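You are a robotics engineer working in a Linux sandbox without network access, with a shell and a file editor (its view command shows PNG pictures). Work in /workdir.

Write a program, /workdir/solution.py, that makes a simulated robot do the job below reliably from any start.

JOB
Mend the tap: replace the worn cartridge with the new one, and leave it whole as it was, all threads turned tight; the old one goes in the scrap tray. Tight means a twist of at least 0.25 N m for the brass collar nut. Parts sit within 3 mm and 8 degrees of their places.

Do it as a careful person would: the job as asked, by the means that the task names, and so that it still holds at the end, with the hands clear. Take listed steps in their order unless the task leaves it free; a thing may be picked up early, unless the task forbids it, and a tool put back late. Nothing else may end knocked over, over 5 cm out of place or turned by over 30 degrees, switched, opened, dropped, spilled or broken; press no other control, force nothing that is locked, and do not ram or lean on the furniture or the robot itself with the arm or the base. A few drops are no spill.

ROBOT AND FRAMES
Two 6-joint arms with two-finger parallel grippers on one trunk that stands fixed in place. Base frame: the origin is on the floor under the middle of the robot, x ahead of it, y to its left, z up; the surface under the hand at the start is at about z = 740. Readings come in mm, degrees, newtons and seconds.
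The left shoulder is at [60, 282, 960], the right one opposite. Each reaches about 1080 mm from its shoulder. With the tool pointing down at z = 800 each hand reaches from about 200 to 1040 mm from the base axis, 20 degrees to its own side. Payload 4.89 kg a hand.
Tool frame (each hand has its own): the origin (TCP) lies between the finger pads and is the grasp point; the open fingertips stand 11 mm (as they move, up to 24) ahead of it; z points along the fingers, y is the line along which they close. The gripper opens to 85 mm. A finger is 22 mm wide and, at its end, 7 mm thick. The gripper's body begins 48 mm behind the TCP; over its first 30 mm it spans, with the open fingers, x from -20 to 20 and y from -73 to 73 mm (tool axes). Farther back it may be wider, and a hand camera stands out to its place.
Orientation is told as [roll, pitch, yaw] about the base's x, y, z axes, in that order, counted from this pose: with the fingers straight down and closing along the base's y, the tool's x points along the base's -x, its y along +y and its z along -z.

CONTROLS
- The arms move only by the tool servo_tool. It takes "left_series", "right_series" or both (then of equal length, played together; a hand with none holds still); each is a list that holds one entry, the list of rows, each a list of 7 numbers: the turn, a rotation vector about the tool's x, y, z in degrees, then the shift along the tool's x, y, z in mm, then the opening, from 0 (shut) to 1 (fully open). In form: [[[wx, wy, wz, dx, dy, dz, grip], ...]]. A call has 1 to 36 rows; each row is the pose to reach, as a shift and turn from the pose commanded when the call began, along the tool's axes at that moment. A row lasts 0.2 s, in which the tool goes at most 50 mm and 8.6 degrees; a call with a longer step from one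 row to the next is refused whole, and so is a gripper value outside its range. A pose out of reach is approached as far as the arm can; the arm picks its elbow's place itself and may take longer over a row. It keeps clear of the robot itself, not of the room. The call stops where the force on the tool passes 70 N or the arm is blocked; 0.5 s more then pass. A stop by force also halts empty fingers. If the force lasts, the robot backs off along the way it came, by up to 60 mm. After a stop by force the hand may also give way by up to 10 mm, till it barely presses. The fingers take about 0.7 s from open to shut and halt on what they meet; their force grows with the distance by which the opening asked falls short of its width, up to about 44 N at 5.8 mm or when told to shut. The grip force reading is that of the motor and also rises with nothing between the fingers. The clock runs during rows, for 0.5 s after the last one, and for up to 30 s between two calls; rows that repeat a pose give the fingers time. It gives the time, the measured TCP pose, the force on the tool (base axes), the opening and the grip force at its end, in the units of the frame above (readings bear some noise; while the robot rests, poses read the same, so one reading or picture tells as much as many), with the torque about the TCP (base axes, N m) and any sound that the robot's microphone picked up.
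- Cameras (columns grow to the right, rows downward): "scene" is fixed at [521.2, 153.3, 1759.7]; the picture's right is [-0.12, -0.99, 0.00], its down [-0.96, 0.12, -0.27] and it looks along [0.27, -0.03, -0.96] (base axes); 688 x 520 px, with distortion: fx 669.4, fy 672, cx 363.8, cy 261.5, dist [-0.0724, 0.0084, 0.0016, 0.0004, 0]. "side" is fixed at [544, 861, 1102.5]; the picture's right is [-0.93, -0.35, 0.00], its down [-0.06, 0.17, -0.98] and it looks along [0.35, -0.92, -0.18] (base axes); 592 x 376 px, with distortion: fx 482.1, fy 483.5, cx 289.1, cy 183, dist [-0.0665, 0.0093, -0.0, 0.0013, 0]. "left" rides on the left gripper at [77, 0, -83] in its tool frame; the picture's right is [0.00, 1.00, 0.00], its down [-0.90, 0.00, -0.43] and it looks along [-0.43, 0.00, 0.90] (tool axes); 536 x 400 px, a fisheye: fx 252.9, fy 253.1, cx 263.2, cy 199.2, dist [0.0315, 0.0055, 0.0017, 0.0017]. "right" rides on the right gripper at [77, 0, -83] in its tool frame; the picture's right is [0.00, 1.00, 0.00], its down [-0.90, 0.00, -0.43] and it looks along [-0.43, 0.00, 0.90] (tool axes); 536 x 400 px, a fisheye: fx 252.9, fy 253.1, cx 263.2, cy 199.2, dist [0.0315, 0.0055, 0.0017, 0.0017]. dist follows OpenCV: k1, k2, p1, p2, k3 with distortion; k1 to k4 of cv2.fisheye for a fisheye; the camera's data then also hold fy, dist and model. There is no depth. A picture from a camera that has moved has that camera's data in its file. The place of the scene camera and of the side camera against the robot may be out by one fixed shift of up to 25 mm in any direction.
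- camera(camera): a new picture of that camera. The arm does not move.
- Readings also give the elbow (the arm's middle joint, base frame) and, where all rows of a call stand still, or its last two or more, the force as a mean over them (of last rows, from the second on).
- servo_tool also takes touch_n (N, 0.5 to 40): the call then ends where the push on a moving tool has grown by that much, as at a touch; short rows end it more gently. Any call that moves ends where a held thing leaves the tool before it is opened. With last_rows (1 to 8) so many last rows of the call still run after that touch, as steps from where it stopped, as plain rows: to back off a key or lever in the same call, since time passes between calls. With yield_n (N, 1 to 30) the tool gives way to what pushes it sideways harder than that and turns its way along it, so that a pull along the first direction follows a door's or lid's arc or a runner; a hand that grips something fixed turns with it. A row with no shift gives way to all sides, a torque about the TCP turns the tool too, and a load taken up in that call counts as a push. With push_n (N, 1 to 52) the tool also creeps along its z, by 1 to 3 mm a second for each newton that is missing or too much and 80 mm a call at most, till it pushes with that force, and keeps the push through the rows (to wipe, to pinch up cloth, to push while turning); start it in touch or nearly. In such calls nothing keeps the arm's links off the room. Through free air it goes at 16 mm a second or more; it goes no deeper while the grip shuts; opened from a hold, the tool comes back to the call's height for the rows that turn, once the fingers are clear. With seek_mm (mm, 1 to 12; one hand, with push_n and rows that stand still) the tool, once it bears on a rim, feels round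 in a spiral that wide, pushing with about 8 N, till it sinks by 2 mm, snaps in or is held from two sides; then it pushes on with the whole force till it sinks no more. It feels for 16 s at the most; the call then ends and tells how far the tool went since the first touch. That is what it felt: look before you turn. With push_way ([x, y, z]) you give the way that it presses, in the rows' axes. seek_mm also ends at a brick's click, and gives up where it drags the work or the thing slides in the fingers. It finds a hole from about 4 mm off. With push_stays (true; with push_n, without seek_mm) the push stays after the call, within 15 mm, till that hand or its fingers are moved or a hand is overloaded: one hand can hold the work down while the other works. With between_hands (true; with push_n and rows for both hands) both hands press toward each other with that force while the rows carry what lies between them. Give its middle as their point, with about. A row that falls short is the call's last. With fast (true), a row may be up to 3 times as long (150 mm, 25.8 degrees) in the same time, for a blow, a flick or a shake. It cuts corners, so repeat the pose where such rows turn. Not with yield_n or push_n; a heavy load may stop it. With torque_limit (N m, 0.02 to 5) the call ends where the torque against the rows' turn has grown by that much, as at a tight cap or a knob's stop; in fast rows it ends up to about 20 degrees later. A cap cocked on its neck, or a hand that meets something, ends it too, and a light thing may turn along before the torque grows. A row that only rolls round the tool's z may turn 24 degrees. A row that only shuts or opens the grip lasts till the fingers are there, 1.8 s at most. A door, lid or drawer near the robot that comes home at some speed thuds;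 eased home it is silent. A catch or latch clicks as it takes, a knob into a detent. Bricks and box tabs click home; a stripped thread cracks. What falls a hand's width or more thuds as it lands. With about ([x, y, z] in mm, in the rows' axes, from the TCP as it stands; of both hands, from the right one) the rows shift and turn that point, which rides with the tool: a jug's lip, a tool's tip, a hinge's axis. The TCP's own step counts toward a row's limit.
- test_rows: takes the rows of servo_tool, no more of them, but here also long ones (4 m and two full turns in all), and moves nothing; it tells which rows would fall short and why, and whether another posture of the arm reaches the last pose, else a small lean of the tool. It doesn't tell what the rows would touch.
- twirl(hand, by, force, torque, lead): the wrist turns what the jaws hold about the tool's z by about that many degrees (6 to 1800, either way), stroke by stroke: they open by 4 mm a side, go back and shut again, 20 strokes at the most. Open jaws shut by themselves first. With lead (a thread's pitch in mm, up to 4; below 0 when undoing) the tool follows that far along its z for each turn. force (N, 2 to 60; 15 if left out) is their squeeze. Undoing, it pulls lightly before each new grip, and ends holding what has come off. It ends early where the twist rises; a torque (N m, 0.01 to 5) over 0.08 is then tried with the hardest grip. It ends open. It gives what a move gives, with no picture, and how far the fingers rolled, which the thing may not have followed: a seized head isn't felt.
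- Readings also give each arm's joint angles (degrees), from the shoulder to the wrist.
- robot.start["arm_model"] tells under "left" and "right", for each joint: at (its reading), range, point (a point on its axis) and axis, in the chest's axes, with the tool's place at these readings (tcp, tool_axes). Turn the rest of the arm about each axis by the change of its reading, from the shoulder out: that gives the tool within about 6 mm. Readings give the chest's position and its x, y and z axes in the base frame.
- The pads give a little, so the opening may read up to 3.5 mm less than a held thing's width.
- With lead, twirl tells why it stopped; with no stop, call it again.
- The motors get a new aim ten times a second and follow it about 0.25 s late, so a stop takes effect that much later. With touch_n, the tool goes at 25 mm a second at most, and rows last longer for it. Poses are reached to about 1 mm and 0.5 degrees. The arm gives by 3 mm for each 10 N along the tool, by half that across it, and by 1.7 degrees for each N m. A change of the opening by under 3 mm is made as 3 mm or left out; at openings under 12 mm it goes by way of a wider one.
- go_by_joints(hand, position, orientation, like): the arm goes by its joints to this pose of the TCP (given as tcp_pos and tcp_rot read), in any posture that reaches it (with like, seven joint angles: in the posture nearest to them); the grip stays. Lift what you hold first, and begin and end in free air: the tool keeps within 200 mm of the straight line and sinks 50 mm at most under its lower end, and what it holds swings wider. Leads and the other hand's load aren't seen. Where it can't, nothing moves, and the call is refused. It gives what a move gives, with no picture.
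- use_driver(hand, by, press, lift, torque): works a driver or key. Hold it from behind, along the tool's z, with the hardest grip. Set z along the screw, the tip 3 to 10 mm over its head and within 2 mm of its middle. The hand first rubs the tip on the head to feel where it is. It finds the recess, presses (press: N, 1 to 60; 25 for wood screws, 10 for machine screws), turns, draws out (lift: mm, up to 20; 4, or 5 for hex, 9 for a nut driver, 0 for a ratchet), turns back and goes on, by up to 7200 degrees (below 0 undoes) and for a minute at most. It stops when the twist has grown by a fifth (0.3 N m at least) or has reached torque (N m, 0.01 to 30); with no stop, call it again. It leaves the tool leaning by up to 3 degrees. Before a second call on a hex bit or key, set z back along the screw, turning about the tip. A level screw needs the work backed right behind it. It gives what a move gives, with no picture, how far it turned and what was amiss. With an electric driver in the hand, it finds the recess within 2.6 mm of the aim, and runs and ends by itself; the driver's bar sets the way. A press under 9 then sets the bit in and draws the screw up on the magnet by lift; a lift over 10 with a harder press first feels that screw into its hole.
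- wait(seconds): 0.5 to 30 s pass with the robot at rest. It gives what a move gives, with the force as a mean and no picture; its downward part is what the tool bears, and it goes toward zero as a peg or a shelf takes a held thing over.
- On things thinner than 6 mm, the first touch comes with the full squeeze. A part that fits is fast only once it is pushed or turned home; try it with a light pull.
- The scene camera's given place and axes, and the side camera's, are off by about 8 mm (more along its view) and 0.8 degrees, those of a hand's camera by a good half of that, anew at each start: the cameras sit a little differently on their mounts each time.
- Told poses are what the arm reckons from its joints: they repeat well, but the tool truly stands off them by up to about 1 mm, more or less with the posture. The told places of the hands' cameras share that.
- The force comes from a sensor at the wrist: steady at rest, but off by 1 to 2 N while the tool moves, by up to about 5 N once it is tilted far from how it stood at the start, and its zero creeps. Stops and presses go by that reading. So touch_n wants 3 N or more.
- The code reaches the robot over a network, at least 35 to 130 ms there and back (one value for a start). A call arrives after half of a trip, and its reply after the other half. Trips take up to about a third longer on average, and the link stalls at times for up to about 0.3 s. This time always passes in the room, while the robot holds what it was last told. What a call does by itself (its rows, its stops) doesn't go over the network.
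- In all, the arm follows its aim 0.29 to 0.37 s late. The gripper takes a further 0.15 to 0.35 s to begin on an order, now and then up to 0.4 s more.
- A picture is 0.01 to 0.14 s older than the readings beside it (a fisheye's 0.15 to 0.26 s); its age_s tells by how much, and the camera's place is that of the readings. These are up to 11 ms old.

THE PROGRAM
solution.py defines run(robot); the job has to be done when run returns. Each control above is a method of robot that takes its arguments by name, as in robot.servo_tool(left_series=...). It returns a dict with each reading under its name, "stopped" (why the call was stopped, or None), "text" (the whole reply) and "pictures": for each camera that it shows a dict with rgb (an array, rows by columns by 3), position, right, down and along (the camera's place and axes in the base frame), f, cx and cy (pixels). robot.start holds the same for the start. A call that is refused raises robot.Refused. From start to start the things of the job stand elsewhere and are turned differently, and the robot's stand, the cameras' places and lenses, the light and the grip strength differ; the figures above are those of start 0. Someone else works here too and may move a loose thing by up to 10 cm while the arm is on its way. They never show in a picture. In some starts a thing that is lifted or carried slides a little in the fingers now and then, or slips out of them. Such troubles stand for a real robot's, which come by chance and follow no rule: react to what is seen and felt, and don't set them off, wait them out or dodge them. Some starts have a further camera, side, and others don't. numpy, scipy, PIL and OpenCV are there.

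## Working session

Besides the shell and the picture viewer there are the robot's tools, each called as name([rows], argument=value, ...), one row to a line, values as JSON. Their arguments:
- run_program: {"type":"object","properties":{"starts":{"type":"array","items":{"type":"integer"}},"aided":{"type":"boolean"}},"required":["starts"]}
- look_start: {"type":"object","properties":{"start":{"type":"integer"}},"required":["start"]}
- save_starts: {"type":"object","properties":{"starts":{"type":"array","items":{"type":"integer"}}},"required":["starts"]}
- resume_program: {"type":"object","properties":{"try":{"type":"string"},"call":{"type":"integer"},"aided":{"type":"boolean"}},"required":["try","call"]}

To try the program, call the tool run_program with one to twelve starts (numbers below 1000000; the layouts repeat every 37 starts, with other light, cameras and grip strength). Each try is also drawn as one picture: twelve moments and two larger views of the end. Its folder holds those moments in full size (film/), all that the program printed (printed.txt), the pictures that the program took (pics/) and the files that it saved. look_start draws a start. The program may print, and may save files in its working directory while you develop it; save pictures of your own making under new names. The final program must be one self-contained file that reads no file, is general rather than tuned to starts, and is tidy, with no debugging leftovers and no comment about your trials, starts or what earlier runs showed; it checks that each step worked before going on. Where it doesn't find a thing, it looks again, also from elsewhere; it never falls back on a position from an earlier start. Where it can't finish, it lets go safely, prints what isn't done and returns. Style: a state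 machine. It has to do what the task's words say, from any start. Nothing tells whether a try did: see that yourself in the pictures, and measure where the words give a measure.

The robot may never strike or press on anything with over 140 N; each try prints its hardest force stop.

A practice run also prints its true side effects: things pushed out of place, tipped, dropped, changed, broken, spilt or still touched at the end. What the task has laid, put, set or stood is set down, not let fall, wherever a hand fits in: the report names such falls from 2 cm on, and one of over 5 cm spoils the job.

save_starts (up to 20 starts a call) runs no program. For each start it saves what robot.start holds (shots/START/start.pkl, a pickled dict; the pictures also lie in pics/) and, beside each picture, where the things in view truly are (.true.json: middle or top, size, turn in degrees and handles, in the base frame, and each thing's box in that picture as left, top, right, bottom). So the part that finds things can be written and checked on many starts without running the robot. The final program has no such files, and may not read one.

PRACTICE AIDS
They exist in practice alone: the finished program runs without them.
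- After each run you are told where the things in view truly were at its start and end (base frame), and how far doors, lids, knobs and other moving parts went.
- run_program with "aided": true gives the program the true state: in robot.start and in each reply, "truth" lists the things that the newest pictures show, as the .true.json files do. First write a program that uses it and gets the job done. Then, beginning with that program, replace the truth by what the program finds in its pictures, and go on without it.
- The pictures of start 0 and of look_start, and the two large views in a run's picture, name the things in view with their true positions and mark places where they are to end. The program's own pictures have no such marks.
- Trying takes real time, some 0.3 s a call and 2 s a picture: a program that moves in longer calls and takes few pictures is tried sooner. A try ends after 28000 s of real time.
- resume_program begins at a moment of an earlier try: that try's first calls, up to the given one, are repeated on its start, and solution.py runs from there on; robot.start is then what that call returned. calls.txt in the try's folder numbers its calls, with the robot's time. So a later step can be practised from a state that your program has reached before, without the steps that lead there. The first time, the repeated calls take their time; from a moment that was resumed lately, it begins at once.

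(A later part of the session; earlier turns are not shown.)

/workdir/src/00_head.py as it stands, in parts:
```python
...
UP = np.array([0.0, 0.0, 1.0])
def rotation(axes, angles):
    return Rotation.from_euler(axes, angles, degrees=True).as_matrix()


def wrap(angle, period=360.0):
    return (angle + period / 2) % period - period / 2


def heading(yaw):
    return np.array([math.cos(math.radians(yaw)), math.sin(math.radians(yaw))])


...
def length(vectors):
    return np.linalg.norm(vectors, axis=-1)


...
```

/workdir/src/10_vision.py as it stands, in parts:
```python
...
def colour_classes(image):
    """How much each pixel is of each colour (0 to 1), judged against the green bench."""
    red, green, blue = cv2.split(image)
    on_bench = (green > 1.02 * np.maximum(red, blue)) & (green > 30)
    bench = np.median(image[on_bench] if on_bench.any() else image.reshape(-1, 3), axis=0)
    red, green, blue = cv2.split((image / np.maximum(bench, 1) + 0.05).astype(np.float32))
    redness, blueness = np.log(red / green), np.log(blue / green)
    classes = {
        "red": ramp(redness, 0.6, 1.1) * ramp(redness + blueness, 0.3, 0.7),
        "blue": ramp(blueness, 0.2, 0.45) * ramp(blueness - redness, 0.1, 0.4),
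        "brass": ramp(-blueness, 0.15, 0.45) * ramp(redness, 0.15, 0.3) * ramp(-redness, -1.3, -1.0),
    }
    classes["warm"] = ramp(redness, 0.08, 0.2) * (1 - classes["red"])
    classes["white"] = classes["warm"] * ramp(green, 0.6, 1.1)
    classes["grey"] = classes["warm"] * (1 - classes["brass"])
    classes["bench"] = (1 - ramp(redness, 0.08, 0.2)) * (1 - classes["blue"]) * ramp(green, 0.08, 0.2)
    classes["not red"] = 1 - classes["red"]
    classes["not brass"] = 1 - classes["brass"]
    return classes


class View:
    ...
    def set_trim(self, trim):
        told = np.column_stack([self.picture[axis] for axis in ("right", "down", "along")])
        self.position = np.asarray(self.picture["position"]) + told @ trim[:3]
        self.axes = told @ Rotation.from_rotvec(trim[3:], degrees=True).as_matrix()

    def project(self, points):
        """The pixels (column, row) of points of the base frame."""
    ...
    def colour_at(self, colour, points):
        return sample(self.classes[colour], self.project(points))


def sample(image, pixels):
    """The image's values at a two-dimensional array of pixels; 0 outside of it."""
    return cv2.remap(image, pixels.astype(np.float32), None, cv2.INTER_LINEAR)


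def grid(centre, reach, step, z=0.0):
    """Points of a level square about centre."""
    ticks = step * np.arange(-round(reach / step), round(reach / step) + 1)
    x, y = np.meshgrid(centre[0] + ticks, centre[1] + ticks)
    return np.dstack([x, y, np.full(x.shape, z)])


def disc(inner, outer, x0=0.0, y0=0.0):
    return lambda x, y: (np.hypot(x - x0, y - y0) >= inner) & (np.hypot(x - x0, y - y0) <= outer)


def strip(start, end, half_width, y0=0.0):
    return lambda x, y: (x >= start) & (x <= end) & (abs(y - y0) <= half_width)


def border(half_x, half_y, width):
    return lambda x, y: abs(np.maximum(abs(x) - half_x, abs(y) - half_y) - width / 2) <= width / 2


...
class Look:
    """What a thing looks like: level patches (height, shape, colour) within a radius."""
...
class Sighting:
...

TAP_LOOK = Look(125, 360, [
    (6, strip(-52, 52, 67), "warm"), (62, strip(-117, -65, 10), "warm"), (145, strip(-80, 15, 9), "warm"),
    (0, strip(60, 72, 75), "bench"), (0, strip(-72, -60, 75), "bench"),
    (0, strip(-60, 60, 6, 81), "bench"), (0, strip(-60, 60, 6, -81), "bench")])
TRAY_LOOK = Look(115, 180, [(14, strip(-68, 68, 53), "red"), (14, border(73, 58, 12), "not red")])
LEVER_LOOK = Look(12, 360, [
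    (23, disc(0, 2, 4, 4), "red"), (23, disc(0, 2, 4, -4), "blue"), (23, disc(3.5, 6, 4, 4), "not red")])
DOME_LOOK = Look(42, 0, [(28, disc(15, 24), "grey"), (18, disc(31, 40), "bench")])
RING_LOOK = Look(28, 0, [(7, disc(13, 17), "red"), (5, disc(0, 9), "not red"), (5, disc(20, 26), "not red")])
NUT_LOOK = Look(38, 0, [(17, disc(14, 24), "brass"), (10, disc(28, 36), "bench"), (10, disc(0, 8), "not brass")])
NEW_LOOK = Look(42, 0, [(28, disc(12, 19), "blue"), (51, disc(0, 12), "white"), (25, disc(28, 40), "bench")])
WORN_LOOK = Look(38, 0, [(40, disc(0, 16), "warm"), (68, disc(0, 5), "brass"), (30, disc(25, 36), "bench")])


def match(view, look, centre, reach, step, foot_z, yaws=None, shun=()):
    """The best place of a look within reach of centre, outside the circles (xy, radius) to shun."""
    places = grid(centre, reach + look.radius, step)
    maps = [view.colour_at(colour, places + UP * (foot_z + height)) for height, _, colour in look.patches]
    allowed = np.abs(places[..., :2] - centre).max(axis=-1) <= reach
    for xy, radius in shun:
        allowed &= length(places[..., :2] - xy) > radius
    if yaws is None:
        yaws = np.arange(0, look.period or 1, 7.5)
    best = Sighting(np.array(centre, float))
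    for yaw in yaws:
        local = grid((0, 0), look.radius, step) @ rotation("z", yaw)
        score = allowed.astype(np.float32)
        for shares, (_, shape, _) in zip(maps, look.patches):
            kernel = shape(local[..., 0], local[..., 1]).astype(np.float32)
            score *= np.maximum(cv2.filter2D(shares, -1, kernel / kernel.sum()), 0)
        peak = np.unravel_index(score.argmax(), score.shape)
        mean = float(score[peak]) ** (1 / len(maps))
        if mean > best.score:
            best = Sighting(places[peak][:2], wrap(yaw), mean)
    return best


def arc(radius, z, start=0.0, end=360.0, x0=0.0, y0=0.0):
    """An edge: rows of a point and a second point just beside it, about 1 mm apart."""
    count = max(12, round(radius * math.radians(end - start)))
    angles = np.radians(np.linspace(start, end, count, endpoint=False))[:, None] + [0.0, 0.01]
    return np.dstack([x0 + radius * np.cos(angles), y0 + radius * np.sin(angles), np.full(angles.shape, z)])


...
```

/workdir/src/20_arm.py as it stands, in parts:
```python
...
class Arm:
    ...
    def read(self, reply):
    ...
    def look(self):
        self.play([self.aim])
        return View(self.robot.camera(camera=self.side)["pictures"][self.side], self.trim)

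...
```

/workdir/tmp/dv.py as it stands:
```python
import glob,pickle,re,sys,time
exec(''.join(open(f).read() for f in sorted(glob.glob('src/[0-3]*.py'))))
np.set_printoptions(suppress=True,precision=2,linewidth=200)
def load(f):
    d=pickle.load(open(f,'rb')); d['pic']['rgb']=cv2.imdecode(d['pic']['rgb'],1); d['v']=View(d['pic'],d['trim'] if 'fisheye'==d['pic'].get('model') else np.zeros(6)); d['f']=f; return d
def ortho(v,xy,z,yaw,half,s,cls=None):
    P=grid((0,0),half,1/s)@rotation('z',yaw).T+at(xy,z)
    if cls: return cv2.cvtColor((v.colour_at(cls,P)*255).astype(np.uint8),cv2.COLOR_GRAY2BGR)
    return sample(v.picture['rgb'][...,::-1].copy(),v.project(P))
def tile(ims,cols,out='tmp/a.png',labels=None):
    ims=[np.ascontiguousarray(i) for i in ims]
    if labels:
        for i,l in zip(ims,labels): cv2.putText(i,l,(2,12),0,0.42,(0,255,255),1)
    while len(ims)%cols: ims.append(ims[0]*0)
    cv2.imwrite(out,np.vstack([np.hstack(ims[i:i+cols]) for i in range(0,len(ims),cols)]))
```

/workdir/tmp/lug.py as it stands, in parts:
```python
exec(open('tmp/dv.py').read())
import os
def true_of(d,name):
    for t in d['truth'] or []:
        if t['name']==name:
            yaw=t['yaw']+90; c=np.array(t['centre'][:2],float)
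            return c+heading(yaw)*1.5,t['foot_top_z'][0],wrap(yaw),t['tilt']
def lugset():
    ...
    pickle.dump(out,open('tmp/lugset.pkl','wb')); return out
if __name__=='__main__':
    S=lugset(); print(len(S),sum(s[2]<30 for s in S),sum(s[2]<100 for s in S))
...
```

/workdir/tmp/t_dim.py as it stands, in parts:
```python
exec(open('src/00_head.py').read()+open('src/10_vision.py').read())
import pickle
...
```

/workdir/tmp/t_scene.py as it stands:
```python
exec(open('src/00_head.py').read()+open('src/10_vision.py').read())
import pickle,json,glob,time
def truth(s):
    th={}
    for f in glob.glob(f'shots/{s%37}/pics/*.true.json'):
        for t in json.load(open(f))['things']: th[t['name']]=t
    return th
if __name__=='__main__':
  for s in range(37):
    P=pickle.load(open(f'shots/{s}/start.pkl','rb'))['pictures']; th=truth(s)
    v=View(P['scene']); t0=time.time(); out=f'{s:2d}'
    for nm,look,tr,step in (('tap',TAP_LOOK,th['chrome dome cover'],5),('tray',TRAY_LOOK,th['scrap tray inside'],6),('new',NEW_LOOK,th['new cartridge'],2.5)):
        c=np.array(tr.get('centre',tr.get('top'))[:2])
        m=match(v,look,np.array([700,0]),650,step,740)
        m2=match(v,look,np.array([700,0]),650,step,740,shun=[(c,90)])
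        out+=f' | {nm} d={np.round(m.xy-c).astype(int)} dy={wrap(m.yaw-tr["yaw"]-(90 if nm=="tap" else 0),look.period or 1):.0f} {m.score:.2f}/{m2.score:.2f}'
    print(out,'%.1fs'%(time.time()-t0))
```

View /workdir/tmp/a.png

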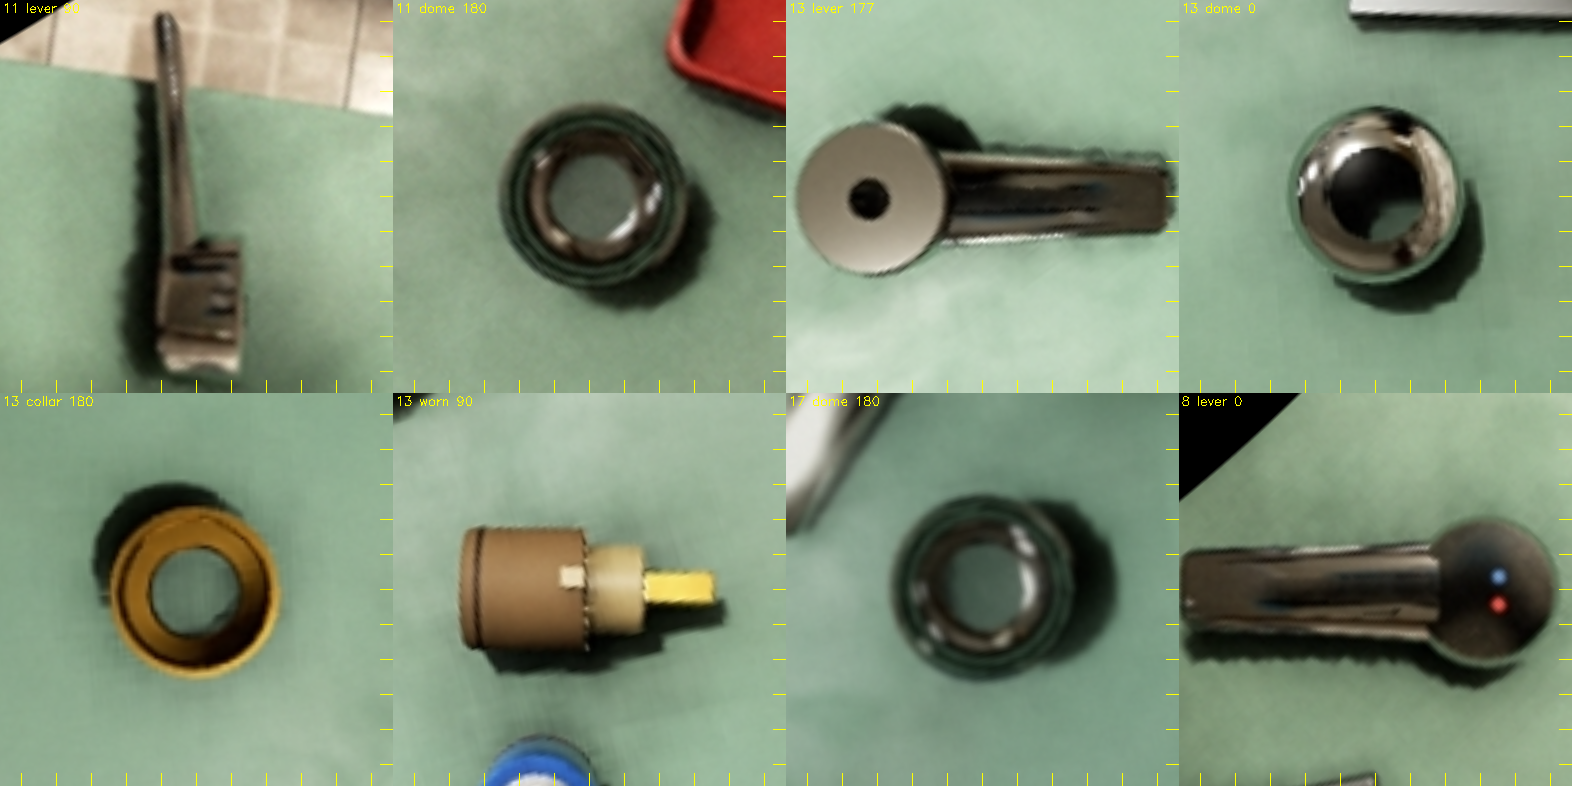

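```bash
cd /workdir && cp -r src tmp/src_v1 && python3 - <<'E'
s=open('src/10_vision.py').read()
a=s.index('TAP_LOOK = Look'); b=s.index('def arc(')
new='''TAP_LOOK = Look(125, 360, [
    (6, strip(-52, 52, 67), "warm"), (62, strip(-117, -65, 10), "warm"), (145, strip(-80, 15, 9), "warm"),
    (0, strip(60, 72, 75), "bench"), (0, strip(-72, -60, 75), "bench"),
    (0, strip(-60, 60, 6, 81), "bench"), (0, strip(-60, 60, 6, -81), "bench")])
TRAY_LOOK = Look(115, 180, [(14, strip(-68, 68, 53), "red"), (14, border(73, 58, 12), "not red")])
LEVER_LOOK = Look(28, 360, [
    (23, disc(0, 2, 4, 4), "red"), (23, disc(0, 2, 4, -4), "blue"), (23, disc(3.5, 6, 4, 4), "not red"),
    (23, disc(10, 19), "not brass"), (23, disc(10, 19), "not blue")])
LEVER_FLIPPED_LOOK = Look(92, 360, [
    (24, disc(0, 22), "outline"), (24, disc(0, 6), "outline"), (24, disc(8, 20), "grey"),
    (7, strip(20, 85, 11.5), "outline"), (7, strip(28, 82, 8), "grey")])
LEVER_SIDE_LOOKS = [Look(92, 360, [
    (26, strip(-22, 22, 11.5), "outline"), (38, strip(-16, 16, 9), "grey"),
    (28, strip(20, 85, 4, side * 11), "outline"), (32, strip(25, 80, 2.5, side * 11), "grey")]) for side in (-1, 1)]
DOME_LOOK = Look(33, 0, [(28, disc(15, 24), "grey"), (19, disc(0, 27), "outline"), (31, disc(0, 14), "outline")])
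DOME_FLIPPED_LOOK = Look(33, 0, [
    (32, disc(20, 24), "not warm"), (32, disc(0, 26.5), "outline"), (1, disc(0, 14), "outline"),
    (2, disc(15, 19), "grey")])
DOME_EDGE_LOOK = Look(38, 180, [(27, strip(-16, 16, 25), "outline"), (48, strip(-12, 12, 14), "grey")])
RING_LOOK = Look(24, 0, [(7, disc(13, 17), "red"), (7, disc(0, 17.3), "outline"), (7, disc(0, 13), "outline")])
RING_EDGE_LOOK = Look(26, 180, [
    (28, strip(-3, 3, 15), "red"), (17, strip(8, 14, 17), "not red"), (17, strip(-14, -8, 17), "not red"),
    (22, strip(-4, 4, 17), "outline")])
NUT_LOOK = Look(30, 0, [
    (17, disc(14, 24), "brass"), (17, disc(0, 24.2), "outline"), (17, disc(0, 13.3), "outline"),
    (17, disc(0, 20.5), "no outline")])
NUT_FLIPPED_LOOK = Look(30, 0, [
    (12, disc(14, 24), "brass"), (17, disc(0, 24.2), "outline"), (2, disc(0, 13.3), "outline"),
    (17, disc(0, 20.5), "outline")])
NUT_EDGE_LOOK = Look(32, 180, [(40, strip(-7, 7, 20), "brass"), (30, strip(-8.5, 8.5, 24), "outline")])
NEW_LOOK = Look(24, 0, [(32, disc(13, 18), "blue"), (51, disc(0, 12), "white"), (34, disc(0, 17.5), "outline")])
NEW_LYING_LOOK = Look(56, 360, [
    (28, strip(-13, 13, 14), "blue"), (26, strip(20, 31, 10), "grey"), (22, strip(35, 50, 3), "warm")])
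WORN_LOOK = Look(24, 0, [(40, disc(0, 16), "warm"), (68, disc(0, 4), "brass"), (34, disc(0, 17.5), "outline")])
WORN_LYING_LOOK = Look(56, 360, [
    (28, strip(-13, 13, 14), "warm"), (20, strip(-18, 18, 17.5), "outline"), (20, strip(18, 33, 12.5), "outline"),
    (22, strip(35, 50, 3), "brass")])


def edge_field(image):
    """The edges of an image as two maps: strength times cosine and sine of twice their direction."""
    down, right = np.gradient(np.atleast_3d(image), axis=(0, 1))
    return np.array([(right ** 2 - down ** 2).sum(axis=2), (2 * right * down).sum(axis=2)], np.float32)


def evidence(view, kind, points):
    """Maps of what a patch of that kind looks for, over a level grid of points."""
    if "outline" not in kind:
        return [view.colour_at(kind, points)]
    field = edge_field(np.log(sample(view.image, view.project(points)) + 25))
    return field / (np.hypot(*field) + 0.004)


def agreement(maps, mask, kind):
    """How well a patch agrees with the maps at each place, from 0 to 1."""
    kernels = edge_field(cv2.GaussianBlur(mask, (0, 0), 0.7)) if "outline" in kind else mask[None]
    kernels = kernels / np.linalg.norm(kernels, axis=0).sum()
    share = np.clip(sum(cv2.filter2D(layer, -1, kernel) for layer, kernel in zip(maps, kernels)), 0, 1)
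    return 1 - share if kind == "no outline" else share


def match(view, look, centre, reach, step, foot_z, yaws=None, shun=()):
    """The best place of a look within reach of centre, outside the circles (xy, radius) to shun."""
    places = grid(centre, reach + look.radius, step)
    maps = [evidence(view, kind, places + UP * (foot_z + height)) for height, _, kind in look.patches]
    allowed = np.abs(places[..., :2] - centre).max(axis=-1) <= reach
    for xy, radius in shun:
        allowed &= length(places[..., :2] - xy) > radius
    if yaws is None:
        yaws = np.arange(0, look.period or 1, 7.5)
    best = Sighting(np.array(centre, float))
    for yaw in yaws:
        local = grid((0, 0), look.radius, step) @ rotation("z", yaw)
        score = allowed.astype(np.float32)
        for layers, (_, shape, kind) in zip(maps, look.patches):
            score *= agreement(layers, shape(local[..., 0], local[..., 1]).astype(np.float32), kind)
        peak = np.unravel_index(score.argmax(), score.shape)
        mean = float(score[peak]) ** (1 / len(maps))
        if mean > best.score:
            best = Sighting(places[peak][:2], wrap(yaw), mean)
    return best


def spot(view, look, centre, reach, foot_z, shun=()):
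    """Match a look roughly over the whole area, then finely at the best place."""
    rough = match(view, look, centre, reach, max(1.0, look.radius / 35), foot_z, shun=shun)
    return match(view, look, rough.xy, 4, 1.0, foot_z, rough.yaw + np.arange(-6, 7, 1.5) if look.period else None)


'''
s=s[:a]+new+s[b:]
s=s.replace('''    classes["not red"] = 1 - classes["red"]
    classes["not brass"] = 1 - classes["brass"]
''','''    classes.update({f"not {colour}": 1 - classes[colour] for colour in ("red", "blue", "brass", "warm")})
''')
open('src/10_vision.py','w').write(s)
E
cat > tmp/tl.py <<'E'
exec(open('tmp/dv.py').read())
import os,collections
LK={'lever':{'up':LEVER_LOOK,'flip':LEVER_FLIPPED_LOOK,'side':LEVER_SIDE_LOOKS[0],'side2':LEVER_SIDE_LOOKS[1]},
'dome':{'up':DOME_LOOK,'flip':DOME_FLIPPED_LOOK,'side':DOME_EDGE_LOOK},'ring':{'up':RING_LOOK,'side':RING_EDGE_LOOK},
'nut':{'up':NUT_LOOK,'flip':NUT_FLIPPED_LOOK,'side':NUT_EDGE_LOOK},'new':{'up':NEW_LOOK,'side':NEW_LYING_LOOK},'worn':{'up':WORN_LOOK,'side':WORN_LYING_LOOK}}
def index():
    old=pickle.load(open('tmp/idx.pkl','rb')) if os.path.exists('tmp/idx.pkl') else {}
    for f in sorted(glob.glob('runs/0[1-9][0-9]_*/*.pkl')):
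        if f in old or int(f[5:8])<13: continue
        d=pickle.load(open(f,'rb')); old[f]=(d['pic'].get('model'),np.array(d['pic']['position']),d['truth'])
    pickle.dump(old,open('tmp/idx.pkl','wb')); return {f:v for f,v in old.items() if os.path.exists(f)}
def cases(name,maxoff=60):
    seen={}
    for f,(model,pos,truth) in index().items():
        if model!='fisheye' or not 990<pos[2]<1030: continue
        for t in truth or []:
            if name in t['name'] and 720<t['foot_top_z'][0]<750:
                off=length(pos[:2]-t['centre'][:2]); key=(f.split('/')[1],tuple(np.round(np.array(t['centre'][:2])/8)),t['tilt']//20)
                if off<maxoff and (key not in seen or off<seen[key][2]): seen[key]=(f,t,off)
    return sorted(seen.values(),key=lambda c:(c[1]['tilt']>45,c[1]['tilt']>135,c[0]))
if __name__=='__main__':
  for name in sys.argv[1:]:
    R=collections.defaultdict(list); FA=collections.defaultdict(list)
    for f,t,off in cases(name):
        d=load(f); c=np.array(t['centre'][:2]); tl='up' if t['tilt']<45 else 'side' if t['tilt']<135 else 'flip'
        for k,lk in LK[name].items():
            s=spot(d['v'],lk,c,40,740); R[tl,k].append((round(s.score,2),f.split('/')[1].replace('_start',':')))
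            s=spot(d['v'],lk,c,150,740,shun=[(c,65),(d['tap'][0],40)]); FA[k].append((round(s.score,2),f.split('/')[1].replace('_start',':'),tuple(map(int,(s.xy-d['tap'][0])@rotation('z',d['tap'][1])[:2,:2]))))
    for (tl,k),v in R.items():
        v.sort(); print(name,'true',tl,'as',k,len(v),'min',v[0],'med',v[len(v)//2][0],'max',v[-1])
    for k,v in FA.items(): v.sort(); print(name,'  false',k,v[::-1][:3])
E
time python3 tmp/tl.py lever dome ring nut new worn
```

```text
lever true up as up 13 min (0.89, '014:5') med 0.97 max (0.99, '014:14')
lever true up as flip 13 min (0.41, '014:36') med 0.46 max (0.49, '014:7')
lever true up as side 13 min (0.43, '014:34') med 0.56 max (0.62, '013:3')
lever true up as side2 13 min (0.46, '014:5') med 0.52 max (0.58, '014:34')
lever true side as up 2 min (0.0, '015:11') med 0.0 max (0.0, '015:9')
lever true side as flip 2 min (0.34, '015:9') med 0.37 max (0.37, '015:11')
lever true side as side 2 min (0.46, '015:9') med 0.63 max (0.63, '015:11')
lever true side as side2 2 min (0.47, '015:11') med 0.62 max (0.62, '015:9')
lever true flip as up 7 min (0.0, '015:13') med 0.0 max (0.0, '015:4')
lever true flip as flip 7 min (0.62, '015:2') med 0.75 max (0.78, '015:4')
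lever true flip as side 7 min (0.44, '015:17') med 0.51 max (0.55, '015:23')
lever true flip as side2 7 min (0.42, '015:17') med 0.52 max (0.53, '015:15')
lever   false up [(0.0, '015:9', (0, -209)), (0.0, '015:8', (-48, -131)), (0.0, '015:4', (-256, 23))]
lever   false flip [(0.49, '014:36', (36, 64)), (0.49, '014:31', (34, 64)), (0.45, '015:15', (37, 62))]
lever   false side [(0.68, '015:2', (-103, 13)), (0.67, '015:9', (-101, 13)), (0.67, '015:8', (-95, 18))]
lever   false side2 [(0.68, '015:2', (-104, 14)), (0.65, '015:16', (142, -223)), (0.64, '014:31', (-35, 62))]
dome true up as up 18 min (0.7, '015:2') med 0.74 max (0.76, '014:7')
dome true up as flip 18 min (0.52, '013:3') med 0.58 max (0.64, '013:12')
dome true up as side 18 min (0.4, '014:6') med 0.48 max (0.51, '015:8')
dome true flip as up 2 min (0.53, '015:17') med 0.56 max (0.56, '015:11')
dome true flip as flip 2 min (0.79, '015:17') med 0.83 max (0.83, '015:11')
dome true flip as side 2 min (0.39, '015:17') med 0.4 max (0.4, '015:11')
dome   false up [(0.51, '013:3', (192, 132)), (0.46, '013:0', (-173, -30)), (0.45, '013:0', (-173, -30))]
dome   false flip [(0.4, '015:8', (-66, -46)), (0.39, '015:17', (-133, -92)), (0.37, '013:1', (-161, -52))]
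dome   false side [(0.84, '014:18', (-27, 62)), (0.82, '014:7', (-32, 58)), (0.81, '015:13', (-29, 56))]
ring true up as up 12 min (0.58, '013:12') med 0.91 max (0.92, '014:5')
ring true up as side 12 min (0.53, '013:12') med 0.62 max (0.65, '013:1')
ring true flip as up 3 min (0.82, '015:11') med 0.9 max (0.91, '015:13')
ring true flip as side 3 min (0.65, '015:13') med 0.66 max (0.68, '015:11')
ring   false up [(0.49, '014:14', (-137, -109)), (0.45, '013:3', (5, -276)), (0.45, '013:12', (-135, -247))]
ring   false side [(0.81, '013:12', (-151, -299)), (0.53, '013:3', (-15, -260)), (0.51, '014:14', (-224, -88))]
nut true up as up 13 min (0.75, '013:12') med 0.87 max (0.89, '014:6')
nut true up as flip 13 min (0.61, '013:12') med 0.68 max (0.71, '014:14')
nut true up as side 13 min (0.38, '013:12') med 0.39 max (0.42, '014:6')
nut true side as up 1 min (0.42, '015:11') med 0.42 max (0.42, '015:11')
nut true side as flip 1 min (0.25, '015:11') med 0.25 max (0.25, '015:11')
nut true side as side 1 min (0.82, '015:11') med 0.82 max (0.82, '015:11')
nut true flip as up 1 min (0.73, '015:13') med 0.73 max (0.73, '015:13')
nut true flip as flip 1 min (0.85, '015:13') med 0.85 max (0.85, '015:13')
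nut true flip as side 1 min (0.4, '015:13') med 0.4 max (0.4, '015:13')
nut   false up [(0.47, '015:11', (17, 41)), (0.35, '013:3', (62, 173)), (0.35, '013:1', (-241, 57))]
nut   false flip [(0.43, '015:11', (4, 36)), (0.31, '014:18', (48, -336)), (0.2, '013:1', (-242, 61))]
nut   false side [(0.59, '015:11', (15, 34)), (0.46, '015:8', (13, -41)), (0.43, '013:1', (-142, 165))]
new true up as up 24 min (0.5, '013:12') med 0.65 max (0.78, '014:34')
new true up as side 24 min (0.29, '015:8') med 0.41 max (0.64, '014:31')
new true side as up 1 min (0.37, '013:0') med 0.37 max (0.37, '013:0')
new true side as side 1 min (0.99, '013:0') med 0.99 max (0.99, '013:0')
new   false up [(0.19, '014:5', (43, -9)), (0.06, '014:31', (-174, -117)), (0.05, '014:34', (-172, -89))]
new   false side [(0.31, '014:5', (39, 9)), (0.23, '014:6', (-81, 160)), (0.21, '014:31', (-90, 136))]
worn true up as up 7 min (0.76, '013:1') med 0.8 max (0.87, '014:14')
worn true up as side 7 min (0.22, '014:18') med 0.27 max (0.42, '014:5')
worn true side as up 3 min (0.58, '015:13') med 0.62 max (0.63, '015:8')
worn true side as side 3 min (0.4, '015:8') med 0.65 max (0.71, '015:11')
worn   false up [(0.77, '014:18', (-168, -239)), (0.71, '015:11', (95, -36)), (0.67, '015:13', (-1, -164))]
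worn   false side [(0.6, '015:11', (-34, 48)), (0.5, '013:1', (-38, 20)), (0.43, '014:34', (49, -152))]
real	3m59.936s
user	3m59.586s
sys	0m0.983s
```

```bash
cd /workdir && cat > tmp/col.py <<'E'
__name__='x'
exec(open('tmp/tl.py').read())
def rb(v,P):
    im=v.image; r,g,b=cv2.split(im); bench=np.median(im[(g>1.02*np.maximum(r,b))&(g>30)],axis=0)
    c=np.median(sample(im,v.project(P)).reshape(-1,3),axis=0)/bench+0.05
    return '(%.2f %.2f g%.1f)'%(np.log(c[0]/c[1]),np.log(c[2]/c[1]),c[1])
ims=[];lab=[]
for f,t,off in cases('worn',150):
    d=load(f); c=np.array(t['centre'][:2]); v=d['v']
    if t['tilt']>45:
        s=spot(v,WORN_LYING_LOOK,c,40,740); h=heading(s.yaw)
        print(f[5:18],s.score,[rb(v,grid(s.xy+h*k,2,1,z)) for k,z in((0,775),(25,770),(43,762))])
    else:
        u=v.position[:2]-c; u/=length(u)
        print(f[5:18],'up %d'%off,[rb(v,grid(c+u*k,1,1,z)) for k,z in((16,772),(9,794),(0,813))])
    ims.append(ortho(v,c,770,0,45,1.8)); lab.append(f[5:18])
tile(ims,8,labels=lab)
E
python3 tmp/col.py
```

```text
013_start0/15 up 135 ['(0.45 -0.27 g0.5)', '(0.34 -0.22 g1.0)', '(0.57 -0.98 g0.7)']
013_start1/13 up 0 ['(0.40 -0.20 g0.8)', '(0.28 0.03 g1.3)', '(0.40 -0.69 g1.3)']
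013_start12/1 up 124 ['(0.29 -0.16 g0.8)', '(0.23 -0.14 g1.0)', '(0.46 -0.99 g0.7)']
013_start3/12 up 107 ['(0.36 -0.08 g0.9)', '(0.34 -0.17 g1.0)', '(0.57 -1.09 g0.7)']
014_start14/1 up 1 ['(0.44 -0.24 g0.1)', '(0.35 -0.19 g0.3)', '(0.57 -1.04 g0.7)']
014_start18/1 up 0 ['(-0.01 -0.26 g0.1)', '(0.40 -0.29 g0.4)', '(0.41 -0.32 g0.8)']
014_start18/1 up 136 ['(0.46 -0.30 g0.4)', '(0.47 -0.47 g0.3)', '(0.66 -1.24 g0.5)']
014_start29/1 up 88 ['(0.29 -0.12 g1.0)', '(0.32 -0.18 g1.0)', '(0.56 -1.12 g0.6)']
014_start31/1 up 73 ['(0.37 -0.17 g0.9)', '(0.34 -0.17 g1.0)', '(0.57 -1.12 g0.7)']
014_start34/1 up 0 ['(0.35 -0.01 g0.8)', '(0.33 -0.05 g0.8)', '(0.57 -1.07 g0.8)']
014_start36/1 up 0 ['(0.01 -0.02 g0.7)', '(0.38 -0.14 g0.6)', '(0.29 -0.30 g1.0)']
014_start36/1 up 3 ['(0.64 -0.16 g0.6)', '(0.29 -0.14 g1.1)', '(0.36 -0.70 g1.1)']
014_start5/14 up 40 ['(0.26 -0.08 g0.8)', '(0.21 -0.04 g1.1)', '(0.32 -0.71 g1.1)']
014_start6/14 up 91 ['(0.36 -0.16 g0.9)', '(0.35 -0.20 g1.0)', '(0.57 -1.18 g0.6)']
014_start7/12 up 82 ['(0.32 -0.09 g0.8)', '(0.31 -0.17 g1.0)', '(0.54 -0.99 g0.7)']
015_start11/1 0.7139957802199556 ['(0.48 -0.21 g0.7)', '(0.30 -0.10 g1.1)', '(0.48 -0.93 g0.8)']
015_start13/1 0.6503239119161336 ['(0.39 -0.23 g0.8)', '(0.24 -0.12 g1.1)', '(0.25 -0.53 g1.3)']
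015_start8/14 0.3966233833706086 ['(0.46 -0.29 g0.6)', '(0.29 -0.15 g1.1)', '(0.15 -0.27 g1.6)']
```

View /workdir/tmp/a.png

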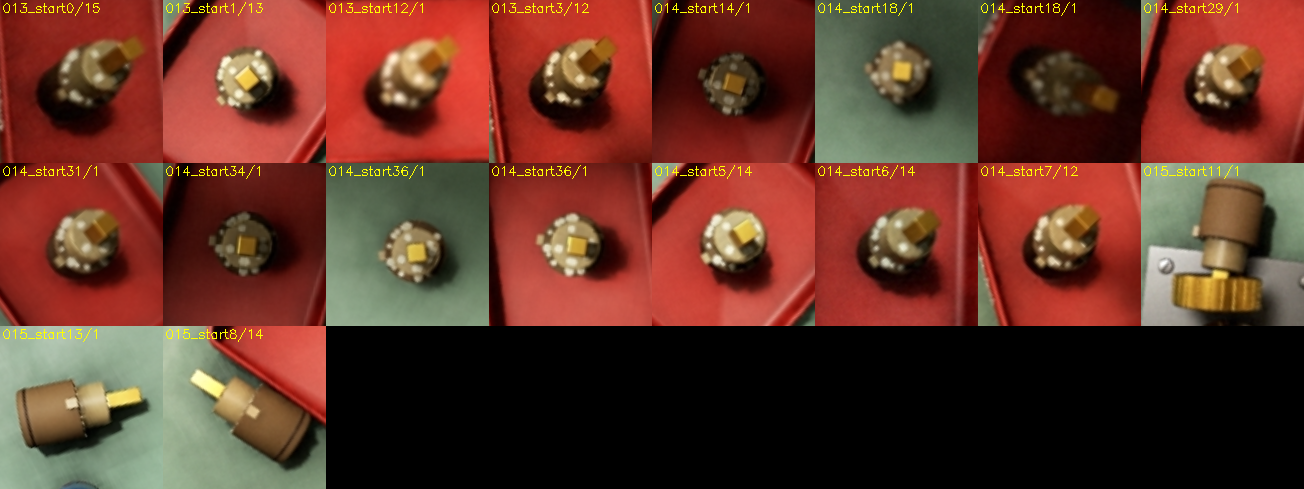

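```bash
cd /workdir && python3 - <<'E'
import glob,json,pickle,numpy as np
Z=[];C=[]
for d in sorted(glob.glob('shots/*')):
    s=pickle.load(open(d+'/start.pkl','rb'))
    t=json.load(open(glob.glob(d+'/pics/*scene*.true.json')[0]))
    t=t if isinstance(t,list) else t.get('things',t)
    Z.append([x['foot_top_z'][0] for x in t if x['name']=='new cartridge']); C.append(round(s['chest position'][2]))
print([d.split('/')[1] for d in sorted(glob.glob('shots/*'))]); print(Z); print(C)
m=s['arm_model']
for side in m: print(side,{k:np.round(v,0).tolist() for k,v in m[side].items() if k in('at','range','point','tcp')})
E
cat tmp/reach.py | head -30
```

```text
['0', '1', '10', '11', '12', '13', '14', '15', '16', '17', '18', '19', '2', '20', '21', '22', '23', '24', '25', '26', '27', '28', '29', '3', '30', '31', '32', '33', '34', '35', '36', '4', '5', '6', '7', '8', '9']
[[740.0], [740.0], [740.0], [740.0], [740.0], [740.0], [740.0], [740.0], [740.0], [740.0], [740.0], [740.0], [740.0], [740.0], [740.0], [740.0], [740.0], [740.0], [740.0], [740.0], [740.0], [740.0], [740.0], [740.0], [740.0], [740.0], [740.0], [740.0], [740.0], [740.0], [740.0], [740.0], [740.0], [740.0], [740.0], [740.0], [740.0]]
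[960, 960, 960, 960, 960, 960, 960, 960, 960, 960, 960, 960, 960, 960, 960, 960, 960, 960, 960, 960, 960, 960, 960, 960, 960, 960, 960, 960, 960, 960, 960, 960, 960, 960, 960, 960, 960]
left {'at': [1.0, 4.0, 0.0, 91.0, 95.0, 90.0, 1.0], 'range': [[-170.0, 170.0], [-95.0, 112.0], [0.0, 0.0], [2.0, 164.0], [-66.0, 273.0], [-170.0, 170.0], [-175.0, 175.0]], 'point': [[60.0, 420.0, 0.0], [57.0, 282.0, 0.0], [57.0, 282.0, 0.0], [92.0, 412.0, 424.0], [482.0, 404.0, 388.0], [479.0, 277.0, 388.0], [579.0, 275.0, 288.0]], 'tcp': [579.0, 275.0, 146.0]}
right {'at': [14.0, 5.0, 0.0, 96.0, 101.0, 90.0, 14.0], 'range': [[-170.0, 170.0], [-95.0, 112.0], [0.0, 0.0], [2.0, 164.0], [-66.0, 273.0], [-170.0, 170.0], [-175.0, 175.0]], 'point': [[60.0, -420.0, 0.0], [27.0, -286.0, 0.0], [27.0, -286.0, 0.0], [95.0, -404.0, 423.0], [469.0, -313.0, 349.0], [438.0, -190.0, 349.0], [536.0, -166.0, 249.0]], 'tcp': [536.0, -166.0, 107.0]}
__name__='x'
exec(open('tmp/t_scene.py').read())
for s in range(37):
    th=truth(s); st=pickle.load(open(f'shots/{s}/start.pkl','rb'))
    tap=np.array(th['chrome dome cover']['centre'][:2]); new=np.array(th['new cartridge']['centre'][:2]); tr=np.array(th['scrap tray inside']['top'][:2])
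    yaw=th['chrome dome cover']['yaw']+90
    d=lambda p:(int(length(p-[60,420])),int(length(p-[60,-420])))
    loc=lambda p:(at(p-tap,0)@rotation('z',yaw))[:2].round().astype(int)
    print(s,'tap',tap,yaw,d(tap),'new',d(new),loc(new),wrap(th['new cartridge']['yaw']+90-yaw),'tray',d(tr),loc(tr),wrap(th['scrap tray inside']['yaw']-yaw,180), np.round(st['left_tcp_pos']),np.round(st['right_tcp_pos']),'side' in st['pictures'])
print(st['arm_model']['left'])
```

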